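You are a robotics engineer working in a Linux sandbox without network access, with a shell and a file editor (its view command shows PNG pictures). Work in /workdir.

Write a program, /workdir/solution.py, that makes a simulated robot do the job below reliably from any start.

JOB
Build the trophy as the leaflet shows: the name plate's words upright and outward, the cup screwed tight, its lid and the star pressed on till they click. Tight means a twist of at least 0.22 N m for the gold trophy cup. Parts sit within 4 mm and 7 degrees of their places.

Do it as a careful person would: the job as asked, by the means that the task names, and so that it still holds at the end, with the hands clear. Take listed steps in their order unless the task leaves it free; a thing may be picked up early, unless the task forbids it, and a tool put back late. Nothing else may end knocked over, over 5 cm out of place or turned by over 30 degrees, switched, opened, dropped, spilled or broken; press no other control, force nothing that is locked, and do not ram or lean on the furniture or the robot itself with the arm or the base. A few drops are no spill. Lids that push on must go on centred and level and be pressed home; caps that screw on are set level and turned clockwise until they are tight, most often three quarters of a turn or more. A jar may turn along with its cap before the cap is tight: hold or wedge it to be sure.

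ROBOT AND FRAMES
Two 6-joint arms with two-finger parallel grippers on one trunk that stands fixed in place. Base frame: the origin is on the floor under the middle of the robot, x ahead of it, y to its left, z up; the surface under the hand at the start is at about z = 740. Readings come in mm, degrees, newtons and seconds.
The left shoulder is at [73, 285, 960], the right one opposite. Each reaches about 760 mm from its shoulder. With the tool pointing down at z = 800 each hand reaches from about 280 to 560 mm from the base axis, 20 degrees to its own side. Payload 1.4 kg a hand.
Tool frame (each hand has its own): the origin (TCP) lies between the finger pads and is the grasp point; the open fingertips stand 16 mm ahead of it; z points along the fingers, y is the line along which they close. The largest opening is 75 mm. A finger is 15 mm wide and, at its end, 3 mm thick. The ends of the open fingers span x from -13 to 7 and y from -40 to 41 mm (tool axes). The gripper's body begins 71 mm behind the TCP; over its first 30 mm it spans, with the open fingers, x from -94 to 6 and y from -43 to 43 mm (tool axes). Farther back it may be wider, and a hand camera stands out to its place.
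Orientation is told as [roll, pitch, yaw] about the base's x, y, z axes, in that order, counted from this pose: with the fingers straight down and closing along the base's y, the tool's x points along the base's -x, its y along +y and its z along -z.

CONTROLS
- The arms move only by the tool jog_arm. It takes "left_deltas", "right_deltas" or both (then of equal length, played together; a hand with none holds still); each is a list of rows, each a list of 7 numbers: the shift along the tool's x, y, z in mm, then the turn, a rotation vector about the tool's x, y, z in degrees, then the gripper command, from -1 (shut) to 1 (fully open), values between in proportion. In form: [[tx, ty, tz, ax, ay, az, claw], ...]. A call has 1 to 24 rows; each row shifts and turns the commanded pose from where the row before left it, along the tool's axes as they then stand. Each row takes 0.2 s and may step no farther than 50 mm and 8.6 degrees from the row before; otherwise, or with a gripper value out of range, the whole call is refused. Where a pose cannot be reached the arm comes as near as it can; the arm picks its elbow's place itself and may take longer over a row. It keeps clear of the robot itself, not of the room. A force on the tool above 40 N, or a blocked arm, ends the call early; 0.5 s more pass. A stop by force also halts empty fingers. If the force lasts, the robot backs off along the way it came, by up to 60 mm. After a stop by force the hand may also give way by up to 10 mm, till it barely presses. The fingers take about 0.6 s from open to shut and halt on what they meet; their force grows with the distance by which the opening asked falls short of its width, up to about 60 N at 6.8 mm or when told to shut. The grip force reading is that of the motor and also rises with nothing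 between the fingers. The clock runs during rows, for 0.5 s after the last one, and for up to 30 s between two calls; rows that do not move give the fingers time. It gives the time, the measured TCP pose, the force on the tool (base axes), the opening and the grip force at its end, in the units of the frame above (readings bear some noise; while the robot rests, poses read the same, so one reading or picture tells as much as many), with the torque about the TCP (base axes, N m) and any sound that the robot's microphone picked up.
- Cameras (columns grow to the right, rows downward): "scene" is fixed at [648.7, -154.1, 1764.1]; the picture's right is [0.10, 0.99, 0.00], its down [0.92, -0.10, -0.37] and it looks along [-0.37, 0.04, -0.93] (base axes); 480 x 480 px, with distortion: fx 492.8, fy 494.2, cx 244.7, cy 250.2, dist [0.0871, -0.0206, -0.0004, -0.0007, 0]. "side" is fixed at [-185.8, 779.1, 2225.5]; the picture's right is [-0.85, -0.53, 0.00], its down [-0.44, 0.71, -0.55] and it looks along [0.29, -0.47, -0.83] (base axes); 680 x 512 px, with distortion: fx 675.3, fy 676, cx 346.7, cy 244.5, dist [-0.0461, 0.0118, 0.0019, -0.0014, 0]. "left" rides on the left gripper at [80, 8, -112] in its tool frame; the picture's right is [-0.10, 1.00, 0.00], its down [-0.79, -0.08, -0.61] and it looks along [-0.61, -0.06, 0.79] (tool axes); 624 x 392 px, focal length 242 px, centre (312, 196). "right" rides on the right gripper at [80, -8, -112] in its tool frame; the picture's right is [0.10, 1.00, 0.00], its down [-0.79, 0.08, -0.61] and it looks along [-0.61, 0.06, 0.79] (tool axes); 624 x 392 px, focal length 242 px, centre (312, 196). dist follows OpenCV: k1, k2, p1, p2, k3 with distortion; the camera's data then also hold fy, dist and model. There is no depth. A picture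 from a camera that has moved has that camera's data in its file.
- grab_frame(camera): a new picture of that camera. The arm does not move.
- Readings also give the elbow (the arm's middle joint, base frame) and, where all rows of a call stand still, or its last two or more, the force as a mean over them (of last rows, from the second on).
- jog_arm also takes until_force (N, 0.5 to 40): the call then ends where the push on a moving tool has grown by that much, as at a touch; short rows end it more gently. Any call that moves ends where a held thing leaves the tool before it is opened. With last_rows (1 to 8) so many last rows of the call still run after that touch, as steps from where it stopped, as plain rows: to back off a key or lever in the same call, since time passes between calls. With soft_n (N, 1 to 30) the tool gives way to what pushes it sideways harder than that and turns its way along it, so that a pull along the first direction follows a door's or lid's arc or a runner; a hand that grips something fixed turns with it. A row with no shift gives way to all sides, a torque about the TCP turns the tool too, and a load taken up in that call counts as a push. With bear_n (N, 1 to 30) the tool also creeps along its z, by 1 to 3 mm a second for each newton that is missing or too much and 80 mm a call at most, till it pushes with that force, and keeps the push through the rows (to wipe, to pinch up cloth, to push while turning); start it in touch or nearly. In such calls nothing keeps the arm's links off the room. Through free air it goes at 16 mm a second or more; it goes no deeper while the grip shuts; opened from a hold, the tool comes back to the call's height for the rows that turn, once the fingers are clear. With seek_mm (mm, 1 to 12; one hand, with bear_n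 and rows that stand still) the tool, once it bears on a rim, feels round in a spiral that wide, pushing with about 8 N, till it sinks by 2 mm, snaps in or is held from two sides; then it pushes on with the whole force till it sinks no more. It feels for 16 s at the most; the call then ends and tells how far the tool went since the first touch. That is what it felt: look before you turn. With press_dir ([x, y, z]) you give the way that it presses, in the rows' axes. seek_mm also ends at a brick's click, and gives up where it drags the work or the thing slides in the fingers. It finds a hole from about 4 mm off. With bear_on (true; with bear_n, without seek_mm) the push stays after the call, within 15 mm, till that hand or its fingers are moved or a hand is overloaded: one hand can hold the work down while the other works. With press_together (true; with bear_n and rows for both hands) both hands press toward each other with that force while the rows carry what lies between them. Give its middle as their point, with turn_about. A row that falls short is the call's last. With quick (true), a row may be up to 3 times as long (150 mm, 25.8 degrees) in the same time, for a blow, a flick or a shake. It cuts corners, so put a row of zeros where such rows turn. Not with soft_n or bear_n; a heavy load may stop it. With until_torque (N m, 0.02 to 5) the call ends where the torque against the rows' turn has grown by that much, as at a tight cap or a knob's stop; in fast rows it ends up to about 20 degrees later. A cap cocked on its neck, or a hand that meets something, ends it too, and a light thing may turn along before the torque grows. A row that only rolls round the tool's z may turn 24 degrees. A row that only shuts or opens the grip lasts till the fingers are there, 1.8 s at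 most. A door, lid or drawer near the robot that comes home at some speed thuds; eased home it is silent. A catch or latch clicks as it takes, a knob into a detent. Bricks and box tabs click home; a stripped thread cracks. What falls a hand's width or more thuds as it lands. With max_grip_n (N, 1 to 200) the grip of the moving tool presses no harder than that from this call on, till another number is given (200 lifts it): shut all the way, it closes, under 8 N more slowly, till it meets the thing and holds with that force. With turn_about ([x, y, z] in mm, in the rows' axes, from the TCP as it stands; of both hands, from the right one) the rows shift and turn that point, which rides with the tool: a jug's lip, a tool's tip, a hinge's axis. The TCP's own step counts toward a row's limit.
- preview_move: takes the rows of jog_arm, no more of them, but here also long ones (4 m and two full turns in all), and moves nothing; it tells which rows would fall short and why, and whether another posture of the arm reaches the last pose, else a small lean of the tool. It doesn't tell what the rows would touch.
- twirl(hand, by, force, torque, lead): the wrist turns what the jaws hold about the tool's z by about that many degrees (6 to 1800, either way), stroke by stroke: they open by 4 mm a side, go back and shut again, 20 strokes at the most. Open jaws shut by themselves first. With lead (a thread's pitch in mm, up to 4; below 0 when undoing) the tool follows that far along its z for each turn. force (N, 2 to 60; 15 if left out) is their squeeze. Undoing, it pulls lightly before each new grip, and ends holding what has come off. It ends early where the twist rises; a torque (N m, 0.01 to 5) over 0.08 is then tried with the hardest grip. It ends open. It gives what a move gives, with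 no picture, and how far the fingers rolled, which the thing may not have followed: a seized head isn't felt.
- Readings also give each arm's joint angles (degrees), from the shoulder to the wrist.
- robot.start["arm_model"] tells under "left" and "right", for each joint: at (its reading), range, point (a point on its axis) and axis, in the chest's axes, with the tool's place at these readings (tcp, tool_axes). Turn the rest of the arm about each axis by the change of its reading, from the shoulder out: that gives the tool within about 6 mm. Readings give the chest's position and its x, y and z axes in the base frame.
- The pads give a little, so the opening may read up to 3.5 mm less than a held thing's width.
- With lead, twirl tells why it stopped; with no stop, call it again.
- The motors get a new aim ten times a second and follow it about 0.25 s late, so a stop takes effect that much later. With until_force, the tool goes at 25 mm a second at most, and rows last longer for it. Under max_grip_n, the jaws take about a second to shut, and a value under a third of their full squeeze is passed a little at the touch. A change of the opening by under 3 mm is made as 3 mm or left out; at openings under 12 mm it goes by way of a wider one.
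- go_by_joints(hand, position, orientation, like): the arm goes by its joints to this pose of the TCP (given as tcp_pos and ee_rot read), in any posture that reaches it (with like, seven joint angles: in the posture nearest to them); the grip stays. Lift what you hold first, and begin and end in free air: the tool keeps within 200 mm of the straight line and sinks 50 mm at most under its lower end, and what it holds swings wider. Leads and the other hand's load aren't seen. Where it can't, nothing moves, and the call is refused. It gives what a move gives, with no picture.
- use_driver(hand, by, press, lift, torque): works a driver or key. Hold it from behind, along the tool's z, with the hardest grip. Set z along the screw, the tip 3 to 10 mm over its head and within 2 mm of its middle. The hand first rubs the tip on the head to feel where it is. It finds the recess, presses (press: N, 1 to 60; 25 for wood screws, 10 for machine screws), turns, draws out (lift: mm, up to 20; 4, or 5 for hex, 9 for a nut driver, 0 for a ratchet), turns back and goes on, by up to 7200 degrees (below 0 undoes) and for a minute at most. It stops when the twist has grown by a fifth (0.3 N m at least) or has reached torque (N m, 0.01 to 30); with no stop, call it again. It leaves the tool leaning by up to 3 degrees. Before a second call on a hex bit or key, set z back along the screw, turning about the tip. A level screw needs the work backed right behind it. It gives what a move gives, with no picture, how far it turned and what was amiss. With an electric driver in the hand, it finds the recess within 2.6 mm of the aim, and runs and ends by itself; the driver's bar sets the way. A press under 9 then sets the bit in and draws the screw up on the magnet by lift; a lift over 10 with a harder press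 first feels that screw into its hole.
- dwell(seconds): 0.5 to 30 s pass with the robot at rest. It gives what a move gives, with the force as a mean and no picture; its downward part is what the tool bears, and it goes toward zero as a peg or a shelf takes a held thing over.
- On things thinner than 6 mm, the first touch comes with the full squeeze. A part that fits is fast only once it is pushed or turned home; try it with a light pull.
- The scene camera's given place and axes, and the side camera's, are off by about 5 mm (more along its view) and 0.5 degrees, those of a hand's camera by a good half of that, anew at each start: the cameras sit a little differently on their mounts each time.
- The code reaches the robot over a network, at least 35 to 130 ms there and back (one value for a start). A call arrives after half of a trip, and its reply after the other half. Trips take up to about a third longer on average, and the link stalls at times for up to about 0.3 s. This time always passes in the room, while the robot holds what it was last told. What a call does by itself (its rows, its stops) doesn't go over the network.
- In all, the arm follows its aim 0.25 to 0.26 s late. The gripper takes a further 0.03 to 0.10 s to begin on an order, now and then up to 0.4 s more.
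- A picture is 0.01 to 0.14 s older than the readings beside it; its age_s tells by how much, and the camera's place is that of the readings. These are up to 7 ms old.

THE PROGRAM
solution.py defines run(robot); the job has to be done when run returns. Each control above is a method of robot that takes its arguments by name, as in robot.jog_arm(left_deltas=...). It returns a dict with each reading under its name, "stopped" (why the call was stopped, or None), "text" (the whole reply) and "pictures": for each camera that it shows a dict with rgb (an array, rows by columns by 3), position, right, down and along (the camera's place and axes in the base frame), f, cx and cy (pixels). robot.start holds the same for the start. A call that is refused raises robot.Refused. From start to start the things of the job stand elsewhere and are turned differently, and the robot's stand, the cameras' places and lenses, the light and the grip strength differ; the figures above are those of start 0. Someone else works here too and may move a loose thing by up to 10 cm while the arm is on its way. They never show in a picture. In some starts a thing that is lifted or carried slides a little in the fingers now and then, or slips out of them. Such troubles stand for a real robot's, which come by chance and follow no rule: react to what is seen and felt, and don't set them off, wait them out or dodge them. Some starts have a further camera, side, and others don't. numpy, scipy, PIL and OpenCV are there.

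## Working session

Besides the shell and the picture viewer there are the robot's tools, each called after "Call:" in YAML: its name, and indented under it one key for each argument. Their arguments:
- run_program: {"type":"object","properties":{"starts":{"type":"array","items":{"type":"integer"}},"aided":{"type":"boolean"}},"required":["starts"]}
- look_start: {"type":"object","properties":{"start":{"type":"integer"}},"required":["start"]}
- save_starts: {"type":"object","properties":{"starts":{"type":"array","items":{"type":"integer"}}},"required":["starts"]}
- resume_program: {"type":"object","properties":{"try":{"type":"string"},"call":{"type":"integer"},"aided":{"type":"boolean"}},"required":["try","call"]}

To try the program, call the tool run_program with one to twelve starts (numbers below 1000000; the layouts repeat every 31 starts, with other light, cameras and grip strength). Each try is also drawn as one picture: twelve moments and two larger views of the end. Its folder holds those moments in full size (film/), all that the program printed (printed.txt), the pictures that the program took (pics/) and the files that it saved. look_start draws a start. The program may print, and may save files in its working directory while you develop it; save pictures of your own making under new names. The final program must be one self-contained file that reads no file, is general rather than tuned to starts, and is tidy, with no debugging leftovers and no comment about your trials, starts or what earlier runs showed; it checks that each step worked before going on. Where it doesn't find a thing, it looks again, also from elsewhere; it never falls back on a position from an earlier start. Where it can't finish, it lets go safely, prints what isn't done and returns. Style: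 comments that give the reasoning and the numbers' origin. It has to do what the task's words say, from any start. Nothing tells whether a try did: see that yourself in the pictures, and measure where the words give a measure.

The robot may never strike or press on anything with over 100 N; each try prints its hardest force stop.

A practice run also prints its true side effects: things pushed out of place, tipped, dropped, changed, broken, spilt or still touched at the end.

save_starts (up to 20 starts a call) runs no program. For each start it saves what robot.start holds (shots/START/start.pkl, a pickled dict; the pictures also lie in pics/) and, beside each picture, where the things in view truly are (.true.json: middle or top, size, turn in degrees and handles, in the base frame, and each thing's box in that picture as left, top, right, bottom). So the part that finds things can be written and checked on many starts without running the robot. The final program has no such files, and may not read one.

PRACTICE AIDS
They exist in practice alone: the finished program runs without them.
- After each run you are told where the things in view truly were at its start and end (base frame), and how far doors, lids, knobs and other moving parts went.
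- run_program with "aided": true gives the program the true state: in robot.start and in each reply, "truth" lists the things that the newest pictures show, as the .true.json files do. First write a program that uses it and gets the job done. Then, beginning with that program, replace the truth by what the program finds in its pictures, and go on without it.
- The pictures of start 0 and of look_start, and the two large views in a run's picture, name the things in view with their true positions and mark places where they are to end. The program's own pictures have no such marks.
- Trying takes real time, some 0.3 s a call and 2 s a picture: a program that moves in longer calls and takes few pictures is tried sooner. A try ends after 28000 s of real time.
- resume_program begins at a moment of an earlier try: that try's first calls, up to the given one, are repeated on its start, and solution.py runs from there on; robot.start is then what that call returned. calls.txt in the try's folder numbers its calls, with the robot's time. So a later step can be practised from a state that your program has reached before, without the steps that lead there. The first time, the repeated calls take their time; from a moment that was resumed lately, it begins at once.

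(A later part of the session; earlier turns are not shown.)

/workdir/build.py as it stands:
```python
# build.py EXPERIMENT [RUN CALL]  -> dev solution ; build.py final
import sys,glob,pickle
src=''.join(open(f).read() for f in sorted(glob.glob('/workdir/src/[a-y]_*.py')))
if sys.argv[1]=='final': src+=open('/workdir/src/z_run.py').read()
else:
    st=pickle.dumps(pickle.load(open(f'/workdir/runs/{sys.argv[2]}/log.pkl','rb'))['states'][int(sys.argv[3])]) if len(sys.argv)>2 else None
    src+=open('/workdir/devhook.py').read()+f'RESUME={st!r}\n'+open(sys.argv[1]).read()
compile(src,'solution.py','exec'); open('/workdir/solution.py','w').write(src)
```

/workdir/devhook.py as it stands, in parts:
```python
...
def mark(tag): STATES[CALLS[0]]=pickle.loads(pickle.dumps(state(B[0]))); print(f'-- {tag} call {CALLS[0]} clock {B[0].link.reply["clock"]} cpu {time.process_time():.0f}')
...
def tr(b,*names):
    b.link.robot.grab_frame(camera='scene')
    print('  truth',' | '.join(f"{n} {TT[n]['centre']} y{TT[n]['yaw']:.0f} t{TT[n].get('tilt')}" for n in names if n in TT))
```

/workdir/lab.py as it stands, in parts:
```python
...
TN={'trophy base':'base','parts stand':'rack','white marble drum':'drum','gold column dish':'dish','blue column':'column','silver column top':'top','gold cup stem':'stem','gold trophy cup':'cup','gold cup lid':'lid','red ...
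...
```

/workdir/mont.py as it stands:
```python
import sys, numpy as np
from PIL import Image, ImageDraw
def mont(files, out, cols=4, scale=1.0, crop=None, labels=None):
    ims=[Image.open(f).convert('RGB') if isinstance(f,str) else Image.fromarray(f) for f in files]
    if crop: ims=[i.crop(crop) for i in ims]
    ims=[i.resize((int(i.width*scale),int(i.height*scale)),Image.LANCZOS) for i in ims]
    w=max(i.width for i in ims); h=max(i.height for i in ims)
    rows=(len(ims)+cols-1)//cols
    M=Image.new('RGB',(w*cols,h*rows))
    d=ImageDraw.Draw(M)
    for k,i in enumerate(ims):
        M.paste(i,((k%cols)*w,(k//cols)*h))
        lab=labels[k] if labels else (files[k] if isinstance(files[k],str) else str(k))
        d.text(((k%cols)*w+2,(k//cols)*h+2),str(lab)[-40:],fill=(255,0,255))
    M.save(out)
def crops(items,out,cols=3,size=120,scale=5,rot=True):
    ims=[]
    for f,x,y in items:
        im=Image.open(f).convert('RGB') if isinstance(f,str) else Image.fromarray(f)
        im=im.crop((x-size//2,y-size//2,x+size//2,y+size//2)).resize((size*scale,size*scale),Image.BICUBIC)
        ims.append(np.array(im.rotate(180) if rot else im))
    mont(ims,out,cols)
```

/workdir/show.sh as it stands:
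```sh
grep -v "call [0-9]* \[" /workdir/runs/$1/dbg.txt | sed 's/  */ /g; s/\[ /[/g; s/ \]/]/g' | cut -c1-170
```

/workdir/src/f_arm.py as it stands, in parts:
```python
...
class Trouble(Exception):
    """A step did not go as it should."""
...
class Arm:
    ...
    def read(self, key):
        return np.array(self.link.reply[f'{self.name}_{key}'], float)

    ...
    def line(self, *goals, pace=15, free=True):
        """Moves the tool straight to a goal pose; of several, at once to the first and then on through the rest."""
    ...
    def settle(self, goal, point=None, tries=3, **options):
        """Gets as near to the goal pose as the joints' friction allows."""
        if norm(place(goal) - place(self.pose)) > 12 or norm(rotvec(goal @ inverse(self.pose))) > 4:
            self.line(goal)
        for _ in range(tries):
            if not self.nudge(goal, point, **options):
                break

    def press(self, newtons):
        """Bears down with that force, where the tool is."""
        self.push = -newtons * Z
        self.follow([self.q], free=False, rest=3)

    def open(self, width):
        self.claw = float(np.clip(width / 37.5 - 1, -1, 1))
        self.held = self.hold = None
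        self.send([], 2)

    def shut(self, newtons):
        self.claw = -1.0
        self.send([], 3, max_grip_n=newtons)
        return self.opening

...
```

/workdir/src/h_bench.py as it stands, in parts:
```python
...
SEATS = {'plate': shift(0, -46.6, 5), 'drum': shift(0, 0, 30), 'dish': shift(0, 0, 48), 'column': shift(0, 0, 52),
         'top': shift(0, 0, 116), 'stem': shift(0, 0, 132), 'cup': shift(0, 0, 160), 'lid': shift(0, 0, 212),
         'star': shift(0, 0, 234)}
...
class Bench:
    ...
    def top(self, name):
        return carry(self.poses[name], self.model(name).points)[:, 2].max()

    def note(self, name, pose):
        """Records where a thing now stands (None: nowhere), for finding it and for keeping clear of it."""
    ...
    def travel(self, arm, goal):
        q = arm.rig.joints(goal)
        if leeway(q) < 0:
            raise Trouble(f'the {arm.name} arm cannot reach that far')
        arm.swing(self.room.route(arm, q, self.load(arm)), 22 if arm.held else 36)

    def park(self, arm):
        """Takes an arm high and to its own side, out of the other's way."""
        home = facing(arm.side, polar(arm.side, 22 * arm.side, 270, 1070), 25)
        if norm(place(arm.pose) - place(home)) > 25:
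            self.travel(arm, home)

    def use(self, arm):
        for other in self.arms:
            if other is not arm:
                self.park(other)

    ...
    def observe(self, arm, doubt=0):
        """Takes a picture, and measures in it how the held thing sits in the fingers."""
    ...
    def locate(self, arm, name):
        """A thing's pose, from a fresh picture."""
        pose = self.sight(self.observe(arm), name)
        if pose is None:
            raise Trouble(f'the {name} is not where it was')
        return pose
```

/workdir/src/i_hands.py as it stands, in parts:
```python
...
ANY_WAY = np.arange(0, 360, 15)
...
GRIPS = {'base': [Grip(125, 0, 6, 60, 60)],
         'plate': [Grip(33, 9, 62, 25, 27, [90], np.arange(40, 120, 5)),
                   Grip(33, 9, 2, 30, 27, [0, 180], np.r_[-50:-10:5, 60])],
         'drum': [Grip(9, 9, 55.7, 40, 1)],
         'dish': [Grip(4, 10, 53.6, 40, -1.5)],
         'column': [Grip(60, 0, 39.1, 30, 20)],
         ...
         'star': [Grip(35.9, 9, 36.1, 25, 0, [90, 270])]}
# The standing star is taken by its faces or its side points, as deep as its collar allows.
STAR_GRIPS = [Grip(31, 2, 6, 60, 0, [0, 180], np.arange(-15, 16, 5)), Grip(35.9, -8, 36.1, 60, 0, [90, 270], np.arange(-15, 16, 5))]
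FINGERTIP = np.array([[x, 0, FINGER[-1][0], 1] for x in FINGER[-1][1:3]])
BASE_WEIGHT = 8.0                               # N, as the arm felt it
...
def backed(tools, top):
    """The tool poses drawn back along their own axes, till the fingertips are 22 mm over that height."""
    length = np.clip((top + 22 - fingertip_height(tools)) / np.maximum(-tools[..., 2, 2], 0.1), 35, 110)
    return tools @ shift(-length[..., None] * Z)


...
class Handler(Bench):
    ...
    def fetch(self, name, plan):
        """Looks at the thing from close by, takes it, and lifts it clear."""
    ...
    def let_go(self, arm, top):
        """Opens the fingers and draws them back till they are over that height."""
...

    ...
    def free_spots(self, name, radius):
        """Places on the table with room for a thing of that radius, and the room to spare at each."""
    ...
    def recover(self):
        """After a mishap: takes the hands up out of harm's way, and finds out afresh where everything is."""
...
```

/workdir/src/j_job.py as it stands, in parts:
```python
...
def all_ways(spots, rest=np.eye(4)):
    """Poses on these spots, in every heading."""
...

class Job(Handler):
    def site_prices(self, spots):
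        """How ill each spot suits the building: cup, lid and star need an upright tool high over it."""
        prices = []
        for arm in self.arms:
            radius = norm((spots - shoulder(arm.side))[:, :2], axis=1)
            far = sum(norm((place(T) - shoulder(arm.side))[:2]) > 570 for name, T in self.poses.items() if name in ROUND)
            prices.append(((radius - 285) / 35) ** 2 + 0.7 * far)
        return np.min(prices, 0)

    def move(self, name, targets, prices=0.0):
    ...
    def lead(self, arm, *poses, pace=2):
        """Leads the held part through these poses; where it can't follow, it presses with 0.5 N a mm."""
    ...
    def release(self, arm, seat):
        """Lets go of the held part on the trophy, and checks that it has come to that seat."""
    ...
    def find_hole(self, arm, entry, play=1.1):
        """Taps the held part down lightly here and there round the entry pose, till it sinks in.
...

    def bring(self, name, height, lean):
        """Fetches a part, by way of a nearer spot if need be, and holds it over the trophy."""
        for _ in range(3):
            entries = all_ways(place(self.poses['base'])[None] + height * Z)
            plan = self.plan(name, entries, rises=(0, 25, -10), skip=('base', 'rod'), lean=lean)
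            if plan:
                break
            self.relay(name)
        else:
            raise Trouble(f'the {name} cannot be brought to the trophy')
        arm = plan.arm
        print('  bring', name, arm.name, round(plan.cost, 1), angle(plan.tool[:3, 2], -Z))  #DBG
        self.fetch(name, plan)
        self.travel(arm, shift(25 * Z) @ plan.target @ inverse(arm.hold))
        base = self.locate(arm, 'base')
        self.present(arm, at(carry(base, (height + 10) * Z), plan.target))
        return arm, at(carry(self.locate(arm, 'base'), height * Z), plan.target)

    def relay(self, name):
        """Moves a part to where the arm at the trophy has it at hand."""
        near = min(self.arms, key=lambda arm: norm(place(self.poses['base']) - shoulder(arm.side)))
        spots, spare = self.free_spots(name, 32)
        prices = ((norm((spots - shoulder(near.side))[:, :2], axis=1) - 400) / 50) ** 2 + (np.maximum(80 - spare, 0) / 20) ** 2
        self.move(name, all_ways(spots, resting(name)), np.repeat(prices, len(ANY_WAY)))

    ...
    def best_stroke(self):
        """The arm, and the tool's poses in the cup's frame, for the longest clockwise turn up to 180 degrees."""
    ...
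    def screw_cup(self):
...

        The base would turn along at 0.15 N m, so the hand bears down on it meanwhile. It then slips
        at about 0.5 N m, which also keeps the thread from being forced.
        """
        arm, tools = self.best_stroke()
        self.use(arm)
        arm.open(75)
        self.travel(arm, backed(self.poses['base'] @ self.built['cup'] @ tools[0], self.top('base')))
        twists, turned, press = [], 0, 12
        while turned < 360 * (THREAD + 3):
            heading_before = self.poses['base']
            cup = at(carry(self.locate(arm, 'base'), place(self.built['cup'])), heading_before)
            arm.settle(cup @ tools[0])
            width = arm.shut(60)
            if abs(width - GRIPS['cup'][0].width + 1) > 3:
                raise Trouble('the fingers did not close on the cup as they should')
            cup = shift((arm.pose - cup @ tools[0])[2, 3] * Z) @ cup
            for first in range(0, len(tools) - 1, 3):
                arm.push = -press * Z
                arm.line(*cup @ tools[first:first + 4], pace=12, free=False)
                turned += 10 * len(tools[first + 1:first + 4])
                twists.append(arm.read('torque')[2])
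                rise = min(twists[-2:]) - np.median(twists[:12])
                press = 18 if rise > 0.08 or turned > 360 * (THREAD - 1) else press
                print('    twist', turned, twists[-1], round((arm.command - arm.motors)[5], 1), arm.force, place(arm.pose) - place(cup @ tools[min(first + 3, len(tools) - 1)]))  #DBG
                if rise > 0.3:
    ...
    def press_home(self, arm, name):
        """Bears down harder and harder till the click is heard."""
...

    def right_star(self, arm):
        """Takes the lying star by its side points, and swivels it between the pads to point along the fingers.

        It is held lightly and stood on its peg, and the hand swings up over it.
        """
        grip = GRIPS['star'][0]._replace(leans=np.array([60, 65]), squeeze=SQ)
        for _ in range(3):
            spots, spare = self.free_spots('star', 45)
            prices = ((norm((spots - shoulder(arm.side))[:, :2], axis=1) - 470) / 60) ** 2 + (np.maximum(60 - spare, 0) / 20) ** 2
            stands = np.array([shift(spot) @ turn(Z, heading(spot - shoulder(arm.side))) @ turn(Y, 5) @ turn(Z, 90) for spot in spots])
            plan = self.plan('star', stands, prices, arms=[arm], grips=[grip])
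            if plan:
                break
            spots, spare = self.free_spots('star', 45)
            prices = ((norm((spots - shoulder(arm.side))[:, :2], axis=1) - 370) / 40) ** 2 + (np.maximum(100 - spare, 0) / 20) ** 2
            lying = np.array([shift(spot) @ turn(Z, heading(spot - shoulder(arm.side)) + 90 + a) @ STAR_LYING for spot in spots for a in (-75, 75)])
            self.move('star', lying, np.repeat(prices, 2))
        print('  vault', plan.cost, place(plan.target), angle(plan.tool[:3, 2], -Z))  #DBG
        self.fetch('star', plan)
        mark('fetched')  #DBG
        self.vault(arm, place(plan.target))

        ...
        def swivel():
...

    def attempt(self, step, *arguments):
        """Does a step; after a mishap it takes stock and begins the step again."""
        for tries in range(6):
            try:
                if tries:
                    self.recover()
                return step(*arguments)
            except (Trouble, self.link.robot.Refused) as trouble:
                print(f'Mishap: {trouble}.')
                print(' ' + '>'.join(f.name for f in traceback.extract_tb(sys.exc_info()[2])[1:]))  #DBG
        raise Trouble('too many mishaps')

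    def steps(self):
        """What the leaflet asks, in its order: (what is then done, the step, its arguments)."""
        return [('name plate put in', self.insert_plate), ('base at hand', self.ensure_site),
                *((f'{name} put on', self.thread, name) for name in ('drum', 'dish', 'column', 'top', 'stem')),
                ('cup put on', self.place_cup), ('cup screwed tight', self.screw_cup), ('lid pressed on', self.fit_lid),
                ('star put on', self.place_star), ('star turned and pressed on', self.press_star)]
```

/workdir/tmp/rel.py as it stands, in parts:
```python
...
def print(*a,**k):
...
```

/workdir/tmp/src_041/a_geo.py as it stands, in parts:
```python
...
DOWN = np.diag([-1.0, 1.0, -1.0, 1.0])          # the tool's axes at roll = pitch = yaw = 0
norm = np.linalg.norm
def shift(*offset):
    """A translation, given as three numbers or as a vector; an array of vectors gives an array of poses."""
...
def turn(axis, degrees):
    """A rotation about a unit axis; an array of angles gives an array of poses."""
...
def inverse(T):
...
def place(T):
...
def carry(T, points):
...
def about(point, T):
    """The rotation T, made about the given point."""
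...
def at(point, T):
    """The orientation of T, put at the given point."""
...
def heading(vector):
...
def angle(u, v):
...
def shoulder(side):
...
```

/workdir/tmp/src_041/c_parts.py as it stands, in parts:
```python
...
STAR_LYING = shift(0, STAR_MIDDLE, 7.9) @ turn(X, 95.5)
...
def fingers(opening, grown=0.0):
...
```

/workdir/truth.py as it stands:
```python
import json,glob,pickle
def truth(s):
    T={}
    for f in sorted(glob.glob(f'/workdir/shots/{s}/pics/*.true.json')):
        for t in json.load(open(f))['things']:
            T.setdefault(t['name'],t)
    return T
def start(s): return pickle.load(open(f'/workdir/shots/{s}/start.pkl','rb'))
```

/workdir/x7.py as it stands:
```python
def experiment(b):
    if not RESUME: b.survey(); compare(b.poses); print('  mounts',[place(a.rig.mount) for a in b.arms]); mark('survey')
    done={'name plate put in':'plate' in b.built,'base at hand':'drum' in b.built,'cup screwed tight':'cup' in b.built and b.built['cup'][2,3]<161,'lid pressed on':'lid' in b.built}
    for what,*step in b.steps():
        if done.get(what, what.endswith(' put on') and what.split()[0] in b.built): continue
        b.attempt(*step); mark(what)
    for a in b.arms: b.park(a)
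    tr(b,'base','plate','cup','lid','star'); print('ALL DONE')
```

```bash
cd /workdir; ./show.sh 044_start8 | tail -n +5 | grep -v "^ "
```

```text
[656] arm right [569.55 -286.25 747.9] 111.9549730903305 1.545813408651583 509.73952865670753
[656] vault 7.5211111530286745 [520. -400. 740.] 59.99999999999999
[660] sight star 0.8 0.79 [-1.09 1.47 -0.37] [-0. -0. 0.25]
[667] shut star 35.3 [-0.16 1.52 5.19] [0.15 0.41 0.16]
[669] hold star 0.78 0.78 [1.62 0.29 -0.43] [1.09 -0.98 1.31] 35.3
[669] -- fetched call 669 clock 1102.0 cpu 2
[672] hold star 0.87 0.81 [-0.34 -0.02 0.71] [-0.18 -0.13 -0.29] 35.3
[672] swivel 59.16397572680685 [-0.88 0.01 14.91] [-0.02 1. 0.02] 35.3
[674] down [2.16 0.8 -0.22] [0.1 0. 0.9]
[675] truth star [530.0, -400.0, 765.0] y77 t2
[676] pressed [1.19 0.97 -1.31] [-0.47 0.05 4.49] [-0.19 -0.13 -0.16]
[677] truth star [530.0, -400.0, 765.0] y77 t2
[678] swung [-2.84 1.13 -2.27] [-0.03 0.78 -0.13] [0.6 0.6 2.4] 35.3
[679] truth star [523.0, -399.0, 764.0] y77 t16
[681] swung [-4.72 1.49 -3.43] [0.34 0.93 0.06] [-1.7 0.1 3.2] 35.3
[682] truth star [522.0, -399.0, 764.0] y77 t18
[684] swung [-3.98 0.39 -3.75] [0.18 1.16 -0.22] [-2.5 1. 3.8] 35.3
[685] truth star [523.0, -399.0, 764.0] y77 t16
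[687] swung [-5. 0.88 -4.29] [0.16 0.87 0.1] [-1.7 1.1 3.3] 35.3
[688] truth star [522.0, -399.0, 764.0] y77 t17
[692] fits [(0.69, -6), (0.55, 1), (0.73, -9), (0.45, 15), (0.72, -10), (0.43, 24), (0.51, -23), (0.41, 35), (0.52, -32), (0.34, 45), (0.44, -47)]
[692] hold star 0.71 0.73 [-7.74 0.59 -0.41] [-0.74 -8.55 0.28] 35.3
[692] swivel 6.447183123898265 [-3.36 0.11 13.51] [-0.03 1. -0.02] 35.3
[693] truth star [523.0, -400.0, 794.0] y77 t17
[695] fits [(0.73, -1), (0.7, 1), (0.72, -2)]
[695] hold star 0.72 0.73 [-0.13 -0.03 -0.2] [-0. -0.75 -0.7] 34.7
[695] swivel 5.714681761221926 [-3.03 0.13 13.26] [-0.02 1. -0.02] 34.7
[696] truth star [524.0, -400.0, 796.0] y77 t18
[696] -- righted call 696 clock 1131.8 cpu 3
```

```bash
cd /workdir
python - <<'E'
s=open('src/j_job.py').read()
a=s.index("    def right_star(self, arm):"); b=s.index("    def attempt(self, step")
new='''    def face_arm(self, arm):
        """Turns the trophy by its cup, clockwise, till the plate faces the arm or away from it."""
        for _ in range(4):
            base = self.poses['base']
            degrees = (heading(base[:3, 1]) - heading(place(base) - shoulder(arm.side)) + 25) % 180 - 25
            if degrees < 25:
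                return
            turner, tools = self.best_stroke()
            spare = max(len(tools) - round(degrees / 10) - 1, 0)
            tools = tools[spare // 2:len(tools) - (spare + 1) // 2]
            self.use(turner)
            turner.open(75)
            self.travel(turner, backed(base @ self.built['cup'] @ tools[0], self.top('base')))
            cup = self.take_cup(turner, self.locate(turner, 'base'), tools[0])
            turner.line(*cup @ tools, pace=8, free=False)
            self.note('base', about(place(base), turn(Z, 10 - 10 * len(tools))) @ self.poses['base'])
            self.let_go(turner, self.top('base'))
            self.locate(turner, 'base')
            print('  faced', degrees, len(tools), turner.read('torque')); tr(self, 'base', 'cup', 'lid')  #DBG

    def take_cup(self, arm, base, tool):
        """Shuts the jaws on the cup's rim. Returns the cup's pose, at the height at which the hand has come to rest."""
        cup = base @ self.built['cup']
        arm.settle(cup @ tool)
        if abs(arm.shut(60) - GRIPS['cup'][0].width + 1) > 3:
            raise Trouble('the fingers did not close on the cup as they should')
        return shift((arm.pose - cup @ tool)[2, 3] * Z) @ cup

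    def right_star(self, arm):
        """Takes the lying star by its side points, and swivels it between the pads to point along the fingers."""
        grip = GRIPS['star'][0]._replace(leans=np.array([60, 65]), squeeze=8)
        for _ in range(3):
            spots, spare = self.free_spots('star', 45)
            out = spots - shoulder(arm.side)
            frames = shift(spots) @ turn(Z, heading(out.T))
            prices = ((norm(out[:, :2], axis=1) - 470) / 60) ** 2 + (np.maximum(60 - spare, 0) / 20) ** 2
            plan = self.plan('star', frames @ turn(Y, 5) @ turn(Z, 90), prices, arms=[arm], grips=[grip])
            if plan:
                break
            prices = ((norm(out[:, :2], axis=1) - 370) / 40) ** 2 + (np.maximum(100 - spare, 0) / 20) ** 2
            self.move('star', (frames[:, None] @ turn(Z, [15, 165]) @ STAR_LYING).reshape(-1, 4, 4), np.repeat(prices, 2))
        else:
            raise Trouble('the star cannot be taken')
        print('  vault', plan.cost, place(plan.target), angle(plan.tool[:3, 2], -Z))  #DBG
        self.fetch('star', plan)
        mark('fetched')  #DBG
        for _ in range(3):
            if 8 < swivel(arm.hold) < 21:
                arm.shut(60)
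                return
            self.vault(arm, place(plan.target), 14)
        raise Trouble('the star does not swivel')

    def vault(self, arm, spot, wanted):
        """Stands the lightly held star on its peg, and swings the hand over it till it has that swivel."""
        frame = shift(spot) @ turn(Z, heading(spot - shoulder(arm.side)))

        def tool(lean, slant):
            """The tool's pose when it leans outward by lean, and the star by slant."""
            return frame @ turn(Y, -slant) @ shift(arm.pads) @ turn(Y, slant - lean) @ DOWN @ shift(-carry(arm.hold, arm.pads))

        # The camera would meet the table at a lean of 61 degrees; the peg slips at a slant of 17.
        lean = min(swivel(arm.hold), 56)
        self.travel(arm, shift(20 * Z) @ tool(lean, lean - swivel(arm.hold)))
        self.observe(arm)
        slant = lean - swivel(arm.hold)
        arm.settle(shift(8 * Z) @ tool(lean, slant), tries=1)
        arm.line(shift(-2 * Z) @ tool(lean, slant), pace=3, free=False)
        arm.press(5)
        peg = carry(inverse(frame), place(arm.pose @ arm.hold))
        frame = frame @ shift(peg[0], 0, 0)
        print('    pressed', peg, swivel(arm.hold), carry(arm.hold, arm.pads), arm.hold[:3, 0], arm.force); tr(self, 'star')  #DBG
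        arm.line(tool(lean, slant), *(tool(a, 2) for a in np.linspace(lean, wanted + 2, 9)), pace=4, free=False)
        # The hand trails under the load, so the slant that it has come to is read and made good.
        pads = carry(inverse(frame) @ arm.pose @ arm.hold, arm.pads)
        print('    swung', pads, arm.force); tr(self, 'star')  #DBG
        arm.line(frame @ shift(-0.7 * (pads[0] + 1.25) * X) @ inverse(frame) @ tool(wanted + 2, 2), pace=3, free=False)
        print('    trimmed', carry(inverse(frame) @ arm.pose @ arm.hold, arm.pads), arm.force); tr(self, 'star')  #DBG
        arm.press(0)
        arm.hold = about(carry(arm.hold, arm.pads), turn(Y, wanted - swivel(arm.hold))) @ arm.hold
        arm.line(shift(30 * Z) @ arm.pose)
        self.observe(arm, 15)
        print('    swivel', swivel(arm.hold), carry(arm.hold, arm.pads), arm.hold[:3, 0], arm.opening); tr(self, 'star')  #DBG

    def fit_star(self):
        arm = self.near_arm()
        self.face_arm(arm)
        self.right_star(arm)
        mark('righted')  #DBG
        arm, entry = self.bring('star', SEATS['star'][2, 3] + 8, 25, [0, 180])
        mark('over star')  #DBG
        tr(self, 'star', 'lid')  #DBG
        arm.heard = ''
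        entry = self.find_hole(arm, entry, 1.5)
        self.lead(arm, shift(-7 * Z) @ entry)
        print('    lowered', place(arm.pose @ arm.hold) - place(entry), arm.force); tr(self, 'star', 'lid')  #DBG
        self.press_home(arm, 'star')
        tr(self, 'star', 'lid'); self.observe(arm)  #DBG
        self.release(arm, at(place(SEATS['star']), inverse(self.poses['base']) @ entry))

'''
s=s[:a]+new+s[b:]
def sub(a,b):
    global s
    assert s.count(a)==1,(a,s.count(a)); s=s.replace(a,b)
sub("""('star put on', self.place_star), ('star turned and pressed on', self.press_star)]""","""('star pressed on', self.fit_star)]""")
sub("""class Job(Handler):
""","""def swivel(hold):
    \"\"\"The angle from the fingers' direction to a held part's downward axis, toward the camera's side.\"\"\"
    return np.degrees(np.arctan2(-hold[0, 2], -hold[2, 2]))


class Job(Handler):
    def near_arm(self):
        return min(self.arms, key=lambda arm: norm(place(self.poses['base']) - shoulder(arm.side)))

""")
sub("def bring(self, name, height, lean):","def bring(self, name, height, lean, spins=ANY_WAY):")
sub("entries = all_ways(place(self.poses['base'])[None] + height * Z)","entries = self.poses['base'] @ shift(height * Z) @ turn(Z, np.array(spins))")
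sub("        near = min(self.arms, key=lambda arm: norm(place(self.poses['base']) - shoulder(arm.side)))\n","        near = self.near_arm()\n")
sub("""            heading_before = self.poses['base']
            cup = at(carry(self.locate(arm, 'base'), place(self.built['cup'])), heading_before)
            arm.settle(cup @ tools[0])
            width = arm.shut(60)
            if abs(width - GRIPS['cup'][0].width + 1) > 3:
                raise Trouble('the fingers did not close on the cup as they should')
            cup = shift((arm.pose - cup @ tools[0])[2, 3] * Z) @ cup
""","""            cup = self.take_cup(arm, at(place(self.locate(arm, 'base')), base), tools[0])
""")
sub("        twists, turned, press = [], 0, 12\n","        twists, turned, press, base = [], 0, 12, self.poses['base']\n")
open('src/j_job.py','w').write(s)
s=open('src/i_hands.py').read()
a=s.index("# The standing star is taken"); b=s.index("FINGERTIP =")
open('src/i_hands.py','w').write(s[:a]+s[b:])
E
sed -i "s/'lid pressed on':'lid' in b.built}/'lid pressed on':'lid' in b.built,'star pressed on':'star' in b.built}/" x7.py
cat > x8.py <<'E'
def experiment(b):
    b.recover(); b.fit_star()
    for a in b.arms: b.park(a)
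    tr(b,'base','plate','cup','lid','star')
E
python build.py x8.py 041_start8 646; echo ok
```

```text
ok
```

Call:
resume_program:
  try: "041_start8"
  call: 646
  aided: true

```text
start 8: the program ran to its end; ended at 1196 s after 86 calls; force stops 0; side effects: none; picture: runs/045_start8/film.png
truly, at the start (base frame, mm): trophy base middle [316.0, -122.0, 824.0], turned 13.0 degrees; silver name plate middle [580.0, 2.0, 763.0], turned -71.0 degrees; white marble drum middle [336.0, 79.0, 749.0], turned 4.0 degrees; gold column dish middle [489.0, -349.0, 746.0], turned -119.0 degrees; blue column middle [456.0, 321.0, 775.0], turned 109.0 degrees; silver column top middle [361.0, -422.0, 748.0], turned -136.0 degrees; gold cup stem middle [448.0, -67.0, 754.0], turned 97.0 degrees; gold trophy cup middle [464.0, -247.0, 769.0], turned 40.0 degrees; gold cup lid middle [614.0, -383.0, 755.0], turned -8.0 degrees; red star middle [567.0, -265.0, 746.0], turned -158.0 degrees; parts stand middle [589.0, -21.0, 747.0], turned -71.0 degrees
truly, at the end (base frame, mm): trophy base middle [313.0, -160.0, 824.0], turned 120.0 degrees; silver name plate middle [352.0, -138.0, 764.0], turned 120.0 degrees; white marble drum middle [311.0, -162.0, 779.0], turned -116.0 degrees; gold column dish middle [311.0, -162.0, 794.0], turned 179.0 degrees; blue column middle [311.0, -161.0, 827.0], turned -63.0 degrees; silver column top middle [311.0, -161.0, 864.0], turned 171.0 degrees; gold cup stem middle [311.0, -161.0, 885.0], turned -7.0 degrees; gold trophy cup middle [311.0, -162.0, 928.0], turned 126.0 degrees; gold cup lid middle [311.0, -162.0, 967.0], turned -52.0 degrees; red star middle [311.0, -162.0, 998.0], turned 121.0 degrees
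```

```bash
cd /workdir; ./show.sh 045_start8 | tail -n +4 | grep -v "^ "
```

```text
[658] sight base 0.78 0.72 [-1.02 -0.74 2.66] [0.1 0.45 0.43]
[668] sight base 0.76 0.7 [-1.59 -1.17 3.2] [0.2 0.25 3.14]
[668] faced 86.78540804896592 10 [0.01 -0.03 -0.02]
[669] truth base [313.0, -160.0, 824.0] y120 t0 | cup [311.0, -162.0, 928.0] y126 t0 | lid [311.0, -162.0, 967.0] y-53 t0
[669] vault 7.493542617468335 [520. -400. 740.] 59.99999999999999
[673] sight star 0.82 0.81 [-0.82 0.42 0.25] [-0. -0. 1.03]
[680] shut star 35.2 [0.93 -0.86 4.57] [-0.83 -0.75 0.66]
[682] hold star 0.79 0.79 [2.63 0.96 0.79] [0.18 -0.91 1.94] 35.2
[682] -- fetched call 682 clock 1126.0 cpu 3
[685] hold star 0.87 0.81 [-0.66 -0.04 1.27] [0.38 -0.52 0.09] 35.2
[688] pressed [0.88 1.24 -1.17] 57.471047370553556 [-2.13 0.02 14.41] [-0.04 1. -0.] [0.64 -0.31 3.82]
[689] truth star [529.0, -401.0, 765.0] y78 t2
[691] swung [5.48 -0.57 33.28] [-1. -0.3 4.]
[692] truth star [533.0, -402.0, 764.0] y76 t15
[693] trimmed [-1.97 -0.06 34.22] [3.2 0.6 2.1]
[694] truth star [527.0, -400.0, 765.0] y76 t3
[697] fits [(0.76, 5), (0.76, 6), (0.74, 3), (0.73, 8), (0.53, -12)]
[697] hold star 0.8 0.76 [2.14 0.21 -2.34] [-0.11 6.04 0.59] 35.2
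[697] swivel 20.02373207567745 [-3.59 0.06 13.17] [-0.04 1. -0.03] 35.2
[698] truth star [528.0, -400.0, 794.0] y76 t3
[699] -- righted call 699 clock 1153.8 cpu 4
[699] bring star right 0.8 20.154313593845668
[702] hold star 0.79 0.74 [-0.29 0.09 0.5] [0.06 -0.22 0.18] 34.6
[702] sight base 0.73 0.68 [0.95 -0.34 2.33] [0.14 0.31 0.36]
[707] hold star 0.8 0.74 [-0.09 0.13 0.2] [-0.27 0.03 -0.11] 34.6
[707] sight base 0.76 0.68 [0.27 0.15 2.5] [0.15 0.32 -0.18]
[707] -- over star call 707 clock 1167.4 cpu 5
[708] truth star [309.0, -162.0, 1018.0] y120 t0 | lid [311.0, -162.0, 967.0] y-53 t0
[712] tap [-2.88 4.68] [-2.75 5.01 4.67] [-1.86 5.47 -1.14] [1.4 0.9 2.6]
[715] tap [0. 0.] [0.12 0.23 3.37] [1.38 1.01 -2.45] [0.5 0. 6.1]
[719] tap [-0.25 -0.25] [0.05 0.21 3.75] [1.32 0.55 -4.64] [0.9 -0.2 0.9]
[720] lowered [-0.08 -0.53 -6.8] [0.2 0.3 -0.2]
[721] truth star [311.0, -162.0, 1000.0] y121 t0 | lid [311.0, -162.0, 967.0] y-52 t0
[722] press 10 [0.21 -0.16 6.74] [296.69 -165.23 1023.11] 
[723] press 15 [0.15 -0.75 11.3] [296.24 -165.11 1021.66] snap
[725] truth star [311.0, -162.0, 998.0] y121 t0 | lid [311.0, -162.0, 967.0] y-52 t0
[726] hold star 0.77 0.7 [0.14 -0.01 -0.16] [-0.07 0.07 0.01] 34.6
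[729] sight base 0.75 0.68 [-0.11 -0.18 2.35] [0.16 0.3 -0.02]
[729] inspect star 0.75 0.64 [-0.28 -0.28 0.03]
[730] truth star [311.0, -162.0, 998.0] y121 t0 | base [313.0, -160.0, 824.0] y120 t0
[732] truth base [313.0, -160.0, 824.0] y120 t0 | plate [352.0, -138.0, 764.0] y120 t2 | cup [311.0, -162.0, 928.0] y126 t0 | lid [311.0, -162.0, 967.0] y-52 t0 | star [3
```

View /workdir/runs/045_start8/film.png

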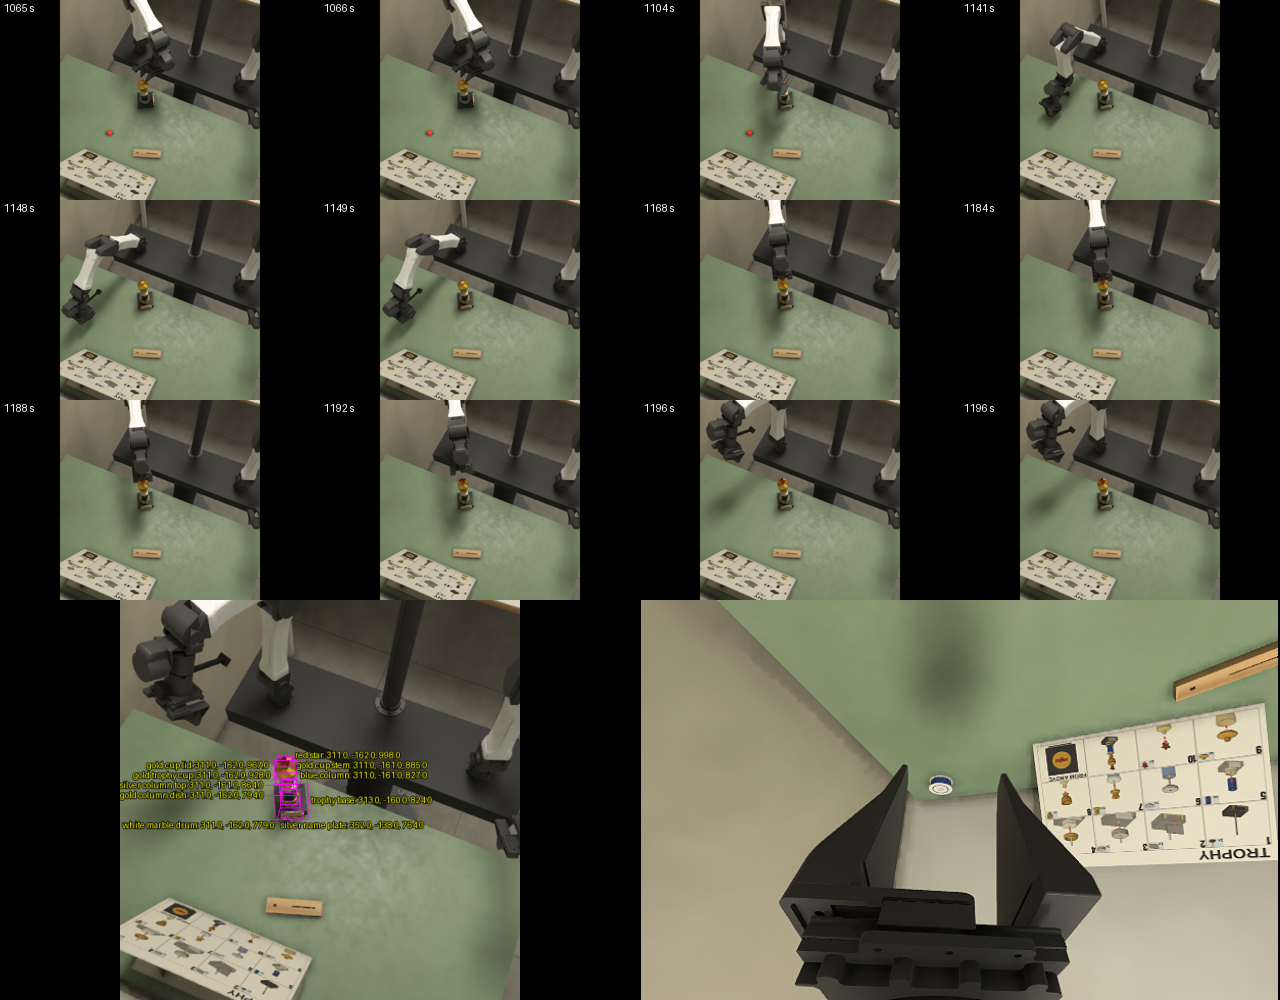

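```bash
cd /workdir; cat tmp/rel.py; python tmp/rel.py 041_start0 041_start8 041_start2 2>&1 | tail -30; python - <<'E'
exec(open('/workdir/lab.py').read())
from collections import defaultdict
d=defaultdict(list)
for s in range(31):
    for k,v in truth(s).items():
        if k not in TN: d[k].append(tuple(int(x) for x in v['centre'][:2]))
for k,v in d.items(): print(k,len(v),v[:31] if k!='leaflet' else v[:4])
E
```

```text
exec(open('lab.py').read())
import builtins
_p=builtins.print
def print(*a,**k):
    if not str(a[0]).startswith('    '): _p(*a,**k)
for run in sys.argv[1:]:
    b,D=saved(run)
    for c,st in D['states'].items():
        es=[e for e in hands(D) if e['call']==c and e['held'] in ('drum','dish','column','top','stem','cup','lid','star')]
        if not es: continue
        e=es[0]; n=e['held']; v=lview(b,e); arm=v.arm; b.built=e['built']
        for k in list(b.poses): b.note(k,None)
        for k,P in e['poses'].items(): b.note(k,P)
        hold=next(a for a in st['arms'] if a['name']==arm.name)['hold']; part=v.tool@hold
        v.cover+=MODELS[n].moved(part); v.paint(MODELS[n].moved(part),v.labels,colour=UNSEEN)
        base=b.sight(v,'base'); T={TN.get(t['name']):t for t in e['g']['truth']}
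        if n not in T or 'base' not in T or base is None: continue
        tb=shift(*T['base']['centre'][:2],TABLE)@turn(Z,T['base']['yaw'])@shift(0,2.65,0)
        h={'lid':218,'star':242}.get(n,169); mid=MODELS[n].middle*Z
        true=np.array(T[n]['centre'])-carry(tb,h*Z); est=carry(part,mid)-carry(base,h*Z); d=true-est
        x=v.tool[:3,0]*[1,1,0]; x/=norm(x); y=np.cross(x,Z)
        print(run,c,n,arm.name,'err x,y,z',np.array([d@x,d@y,d[2]]).round(1),'base z',round(base[2,3]-TABLE,1),'tilt',rotvec(base@inverse(b.poses['base'])).round(2)[:2],'true tilt',T[n]['tilt'],'lean',round(angle(v.tool[:3,2],-Z)))
041_start0 121 drum right err x,y,z [-0.3 -0.1 -1.5] base z -0.2 tilt [0.03 0.2 ] true tilt 0 lean 5
041_start0 157 dish right err x,y,z [-0.6  0.7 -2.8] base z 1.7 tilt [0.07 0.12] true tilt 2 lean 2
041_start0 183 column right err x,y,z [-0.1  1.  -1.9] base z 0.1 tilt [-0.07  0.12] true tilt 1 lean 4
041_start0 249 top right err x,y,z [-0.3  0.8 -1.3] base z 1.2 tilt [-0.08  0.24] true tilt 1 lean 2
041_start0 279 stem right err x,y,z [ 0.2  0.3 -0.2] base z 1.3 tilt [-0.03  0.14] true tilt 1 lean 10
041_start0 310 cup right err x,y,z [-1.2  0.7 -2.3] base z 1.9 tilt [0.08 0.15] true tilt 0 lean 5
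041_start0 508 lid right err x,y,z [ 0.6  0.1 -0.7] base z 1.5 tilt [0.1  0.21] true tilt 1 lean 9
041_start0 665 star left err x,y,z [-2.9  0.3 -0.7] base z 1.2 tilt [0.17 0.12] true tilt 2 lean 56
041_start8 127 drum right err x,y,z [ 0.9  0.8 -1. ] base z 2.1 tilt [-0.01  0.09] true tilt 0 lean 1
041_start8 160 dish right err x,y,z [ 1.   1.9 -2.1] base z 2.2 tilt [0.08 0.02] true tilt 1 lean 2
041_start8 191 column left err x,y,z [ 0.4 -0.5 -2.8] base z 0.7 tilt [0.   0.16] true tilt 1 lean 26
041_start8 300 column right err x,y,z [-0.6  1.5 -2.5] base z 1.1 tilt [-0.09  0.17] true tilt 0 lean 9
041_start8 336 top right err x,y,z [-0.2  1.1 -1.6] base z 2.1 tilt [0.24 0.23] true tilt 1 lean 1
041_start8 365 stem right err x,y,z [ 0.3  0.7 -0.7] base z 2.4 tilt [0.24 0.29] true tilt 0 lean 6
041_start8 385 stem right err x,y,z [ 0.3  0.6 -0.7] base z 2.3 tilt [0.19 0.22] true tilt 1 lean 7
041_start8 413 cup right err x,y,z [-1.6  0.2 -1.4] base z 2.8 tilt [0.23 0.23] true tilt 0 lean 11
041_start8 615 lid right err x,y,z [-2.6 -0.5 -4. ] base z 0.3 tilt [-0.02 -0.02] true tilt 2 lean 18
041_start8 690 star right err x,y,z [-3.9 -1.4 -0.4] base z 0.8 tilt [0.09 0.2 ] true tilt 4 lean 51
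041_start2 150 drum right err x,y,z [ 2.6 -1.4 -0. ] base z 2.2 tilt [ 0.01 -0.07] true tilt 1 lean 5
leaflet 7 [(663, -20), (675, -186), (712, -162), (646, -21)]
```

```bash
cd /workdir; for r in 041_start0 041_start8; do ./show.sh $r | grep -E " tap | over |lowered|bring" | cut -c1-110 | head -64; done
```

```text
[106] bring drum right 0.0 5.000000000000001
[121] -- over drum call 121 clock 227.8 cpu 49
[125] tap [-2.58 4.4] [-2.94 3.72 4.81] [-1.51 4.6 0.84] [1.1 1.2 -0.6]
[128] tap [0. 0.] [0.1 0.09 4.91] [0.65 0.89 -0.27] [-0.4 0.2 -0.4]
[132] tap [-0.25 -0.25] [0.56 0.21 5.24] [0.7 0.42 -1.04] [-0.7 -0.7 10.1]
[135] tap [-0.5 -0.5] [0.02 -0.22 5.77] [-0.42 -0.27 -4.69] [-0.3 0.8 -0.4]
[136] lowered 80.80829594177263 [-0.28 -0.82 -80.02] [0.8 -0.1 2.9]
[140] bring dish right 0.0 4.0697919562532436e-21
[157] -- over dish call 157 clock 277.7 cpu 51
[160] tap [-2.51 4.44] [-2.91 4.2 5.07] [-0.84 4.63 1.04] [0.6 0.6 2.6]
[163] tap [0. 0.] [0.12 0.21 6.48] [-0.47 -0.11 -3.13] [0.1 0.3 0.6]
[164] lowered 77.91177444513568 [-0.17 0.28 -77.69] [-0.3 0.3 0.3]
[168] bring column right 0.1 5.000000000000001
[183] -- over column call 183 clock 315.0 cpu 53
[188] tap [-3.1 5.37] [-3.23 5.34 4.54] [-2.39 6.22 1.64] [1. 1. 3.5]
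[191] tap [0. 0.] [-0.11 0.19 7.59] [-0.56 0.83 0.55] [-0.8 -0.2 5.4]
[195] tap [0.25 -0.25] [0.75 0.36 6.37] [0.04 -0.1 0.65] [-1.2 -0.4 3.]
[199] tap [0.5 -0.5] [0.5 -0.43 7.09] [0.78 -0.61 0.55] [-1.3 -0.6 3.2]
[203] tap [-1. -0.75] [-1.56 -1.2 6.91] [-2.33 -0.9 0.83] [-0.1 0.7 5.7]
[205] tap [1. 1.] [0.35 0.62 7.1] [0.39 1.21 0.64] [-2. 0. 3.8]
[207] tap [0.5 -1.75] [1.17 -1.36 5.8] [1.47 -1.07 0.44] [-0.8 -1. 7.]
[211] tap [-0.75 -2.25] [-0.52 -2.06 5.93] [-0.93 -2.25 0.6] [-0.6 -1. 5.9]
[215] tap [-1.5 2.] [-0.91 2.3 6.86] [-1.99 2.5 0.84] [-1.6 -0.9 2.2]
[219] tap [2.25 1.5] [2.54 1.3 6.22] [3.01 1.57 0.54] [-1.6 -0.8 3.8]
[223] tap [1.5 -2.75] [2.85 -2.25 6.69] [1.29 -3.38 0.65] [-0.6 -0.8 5.8]
[227] tap [0.75 2.75] [0.91 2.82 5.9] [-0.73 2.02 -4.14] [0.8 -0.1 0.]
[228] lowered 8 [-1.16 -0.93 -7.64] [1.7 1.4 0.9]
[232] bring top right 0.0 1.5431929425716068e-21
[249] -- over top call 249 clock 401.0 cpu 57
[253] tap [-2.46 4.47] [-2.02 4.24 4.84] [-1.43 3.98 0.97] [1.1 0.3 0.1]
[257] tap [0. 0.] [0.86 0.22 6.25] [-0.05 -0.02 -3.04] [0.8 0.5 0.]
[258] lowered 53.0 [-0.19 0.11 -52.89] [0.3 0.3 0.5]
[262] bring stem right 0.2 9.999999999999998
[279] -- over stem call 279 clock 442.1 cpu 59
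[283] tap [-2.54 4.42] [-2.66 4.23 5.19] [-0.63 5.89 0.02] [1.3 0.1 1.2]
[287] tap [0. 0.] [1.18 0.68 4.72] [-0.07 -0.58 -6.65] [-1. -0.1 -0.2]
[288] lowered 37.0 [0.15 0.21 -37.14] [1. -0.2 1.2]
[292] bring cup right 0.1 4.999999999999999
[310] -- over cup call 310 clock 484.6 cpu 61
[313] tap [-2.58 4.4] [-2.42 4.48 4.28] [-2.19 4.68 1.22] [1. 0.3 3.4]
[317] tap [0. 0.] [-0.62 -0.2 5.08] [-0.25 0.03 0.6] [-1.6 0.4 4.8]
[321] tap [0.5 0.] [1.21 0.23 5.38] [0.87 -0.44 0.53] [-1.5 0.5 3.8]
[325] tap [-0.25 0.75] [0.22 0.73 5.69] [0.25 0.8 0.8] [-0.6 -0.8 5.8]
[329] tap [-0.75 -0.75] [-2.01 -1.19 7.01] [-0.91 -0.53 -3.93] [-0.8 -0.9 1.7]
[491] bring lid right 0.6 10.000000000000004
[508] -- over lid call 508 clock 823.1 cpu 72
[512] tap [-2.64 4.36] [-3.06 4.02 5.5] [-3.52 3.99 -0.4] [1.4 -0.5 3.2]
[515] tap [0. 0.] [-0.17 0. 4.14] [0.2 0.09 -5.34] [0.1 -0.6 1.7]
[564] bring star left 14.8 59.99999999999999
[575] place_star>bring>fetch>close_on
[605] bring star left 16.8 59.99999999999999
[615] place_star>bring>fetch>close_on>shut>send
[625] bring star left 14.2 59.99999999999999
[636] place_star>bring>fetch>close_on
[644] bring star left 14.7 59.99999999999999
[665] -- over star call 665 clock 1067.1 cpu 80
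[670] tap [0.03 -5.1] [-0.55 -6.08 6.88] [1.72 -7.36 0.02] [-0.8 -0.7 1.]
[674] tap [0. 0.] [0.05 0.44 8.7] [0.41 -1.81 0.14] [0.3 -1.9 0.6]
[678] tap [0. 0.25] [0.67 -0.26 5.37] [1.08 -1.82 0.05] [-1.2 -2. 2.8]
[682] tap [0. 0.25] [0.16 0.71 5.88] [-0.17 -0.7 0.15] [-0.9 2.1 1.8]
[686] tap [0. 0.5] [-0.34 0.78 6.51] [0.76 -0.73 0.21] [-1.1 -2.5 0.8]
[690] tap [-0.25 0.75] [0.2 1. 4.46] [-0.48 0.9 -0.24] [-1.1 -0.9 2.]
[694] tap [0.75 0.75] [0.07 0.57 6.22] [0.2 0.27 0.19] [-0.9 -0.9 0.8]
[698] tap [-1.5 -0.25] [-0.95 -1.26 3.99] [-1.89 0. 0.02] [-0.2 0.5 2.5]
[108] bring drum right 0.0 1.4583819756141081e-21
[127] -- over drum call 127 clock 251.6 cpu 54
[131] tap [-2.58 4.4] [-2.25 4.66 4.24] [-0.32 6.22 0.15] [2. 0.9 1.2]
[135] tap [0. 0.] [1.01 0.69 3.78] [1.26 1.33 -0.43] [1. -0.8 4.6]
[139] tap [0. 0.] [0.55 0.42 4.52] [0.15 0.46 -3.65] [0.7 -0.2 0.]
[140] lowered 80.00973775215364 [0.13 -0.51 -79.04] [-0.5 0.4 -0.2]
[144] bring dish right 0.0 1.9542807681387048e-20
[160] -- over dish call 160 clock 299.8 cpu 56
[163] tap [-2.52 4.43] [-2.45 4.36 5.67] [-1.34 4.7 1.74] [1.6 0.7 3.3]
[167] tap [0. 0.] [-0.42 -0.29 5.99] [0.64 -0.09 -3.31] [1.2 0.2 0.6]
[168] lowered 78.09360378315263 [-0.2 0.23 -76.67] [0.4 -0.6 -0.3]
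[172] bring column left 1.0 25.0
[191] -- over column call 191 clock 350.4 cpu 58
[196] tap [5.38 3.08] [5.4 3.13 6.] [5.31 2.46 1.05] [0.4 -0.6 3.9]
[200] tap [0. 0.] [0.99 -1.18 5.26] [0.8 -1.07 1.45] [0.7 0.9 2.3]
[202] tap [-0.25 0.25] [-0.6 1.1 6.09] [1.13 -1.47 1.53] [0.2 1. 2.4]
[206] tap [-0.5 0.5] [-0.3 1.04 6.38] [1.03 -1.37 1.55] [0. 0.2 2.8]
[210] tap [-0.5 0.75] [-1.59 3.2 6.67] [-0.01 0.15 0.95] [-0.5 -0.1 4.2]
[213] tap [-0.75 1.] [-0.48 0.71 6.42] [0.35 -0.25 1.35] [0.2 -0.6 2.6]
[215] tap [-1.25 1.25] [-1.53 2.14 6.9] [0.63 -0.93 1.14] [1.1 -0.9 2.9]
[217] tap [-1.25 1.5] [-1.56 2.25 5.87] [-0.89 0.63 0.72] [-0.1 0.7 3.7]
[221] tap [0.25 2.5] [-0.12 3.15 5.09] [1.16 -0.1 1.41] [0.5 -2. 2.6]
[225] tap [-0.75 2.5] [-0.73 2.96 5.95] [0.99 -0.34 0.81] [-0.1 0.7 5.3]
[228] tap [-2.75 0.5] [-2.61 0.19 7.64] [-1.8 -1.12 1.05] [0.1 0.9 2.1]
[232] tap [-0.5 2.75] [-0.23 1.85 7.12] [0.18 0.51 1.41] [-0.6 -0.3 1.6]
[235] tap [-0.75 3.] [-0.27 2.21 5.78] [-0.12 0.4 1.04] [-0.5 -0.5 2.6]
[239] tap [-0.75 3.25] [-1.72 4.68 6.72] [-0.38 0.79 1.37] [0.6 0.4 -0.8]
[242] tap [0.25 3.75] [0.35 3.5 6.66] [0.58 1.32 1.4] [-0.2 1. 0.2]
[244] tap [-3.5 1.5] [-3.42 1.88 6.47] [-1.58 -0.69 1.4] [0.8 -1.3 3.]
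[247] tap [-2.25 3.25] [-2.14 2.81 6.97] [-1.37 0.51 1.2] [0.2 -0.5 2.1]
[251] tap [0.75 4.] [0.64 3.86 5.47] [1.31 1.89 1.62] [-0.4 0. 0.5]
[255] tap [-2.25 3.5] [-1.76 2.56 5.25] [-1.05 0.58 1.61] [0. 0.2 1.6]
[259] tap [-1.25 -4.25] [-0.79 -4.89 7.07] [0.21 -5.22 3.16] [-0.6 1.5 0.4]
[263] tap [-1.5 4.25] [-1.44 3.8 10.17] [-0.32 2.34 1.61] [1. -1.2 0.6]
[281] bring column right 0.2 10.000000000000002
[300] -- over column call 300 clock 518.3 cpu 62
[306] tap [-3.07 5.39] [-4.07 4.9 5.61] [-2.71 5.96 0.41] [-0.7 -0.8 6.3]
[309] tap [0. 0.] [-0.13 -0.33 6.44] [1.19 0.35 0.64] [0.3 0. 3.8]
[313] tap [-0.5 0.] [0.04 0.44 5.31] [-0.03 0.17 -4.11] [-0.8 -0.6 0.]
[314] lowered 8 [-1.02 -0.89 -6.75] [-0.1 -0.4 3.4]
[318] bring top right 0.0 5.2409097762369425e-21
[336] -- over top call 336 clock 568.7 cpu 64
[340] tap [-2.57 4.41] [-3.21 3.93 4.96] [-1.94 5.57 1.07] [1.6 0.5 0.6]
[344] tap [0. 0.] [-0.21 0.04 7.05] [-0.18 -0.97 -3.85] [0. 0.1 0.2]
[345] lowered 53.0 [0.22 -0.1 -51.25] [0.3 -0.3 1.]
[349] bring stem right 0.0 4.999999999999999
[365] -- over stem call 365 clock 607.9 cpu 66
[369] tap [-2.51 4.44] [-2.56 4.29 4.39] [-1.73 5.26 0.21] [1.1 0.5 0.1]
[372] tap [0. 0.] [-0.4 -0.2 4.58] [0.24 1.45 -4.] [-0.5 0.1 0.7]
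[380] bring stem right 0.1 6.708472902546309
[385] -- over stem call 385 clock 633.4 cpu 68
[389] tap [-2.54 4.42] [-1.61 5.09 5.] [-1.08 5.22 -0.7] [1. -0.7 7.6]
[392] tap [0. 0.] [0.48 0.58 4.44] [0.24 -0.46 -5.4] [-0.8 -0.6 0.6]
[393] lowered 37.0 [-0.13 -0.12 -37.4] [-0.7 0.4 1.3]
[397] bring cup right 0.2 9.999999999999998
[413] -- over cup call 413 clock 671.6 cpu 71
[417] tap [-2.56 4.41] [-2.82 3.26 5.48] [-2.44 3.56 1.33] [0.6 0.4 4.9]
[421] tap [0. 0.] [0.35 0.01 5.63] [0.13 -0.57 0.77] [-2.3 -0.7 3.3]
[424] tap [0. 0.5] [0.21 0.55 5.43] [0.75 0.45 1.14] [-0.4 -0.7 4.8]
[426] tap [-0.75 0.25] [-0.97 -0.02 6.4] [-0.33 0.08 0.97] [-1.6 -1.1 2.6]
[428] tap [-0.75 1.] [-0.01 1.2 5.67] [0.43 0.86 0.94] [-0.6 -0.5 2.9]
[430] tap [-1.25 -0.25] [-0.97 0.02 7.08] [0.53 0.35 0.91] [-1.4 -0.3 3.8]
[434] tap [-1.5 -0.25] [-1.03 0. 4.78] [-0.62 0.07 0.75] [-0.6 -0.5 3.3]
[438] tap [-0.75 -1.5] [-0.46 -1.04 7.24] [-1.04 -1.09 -3.66] [-0.9 -0.1 1.9]
```

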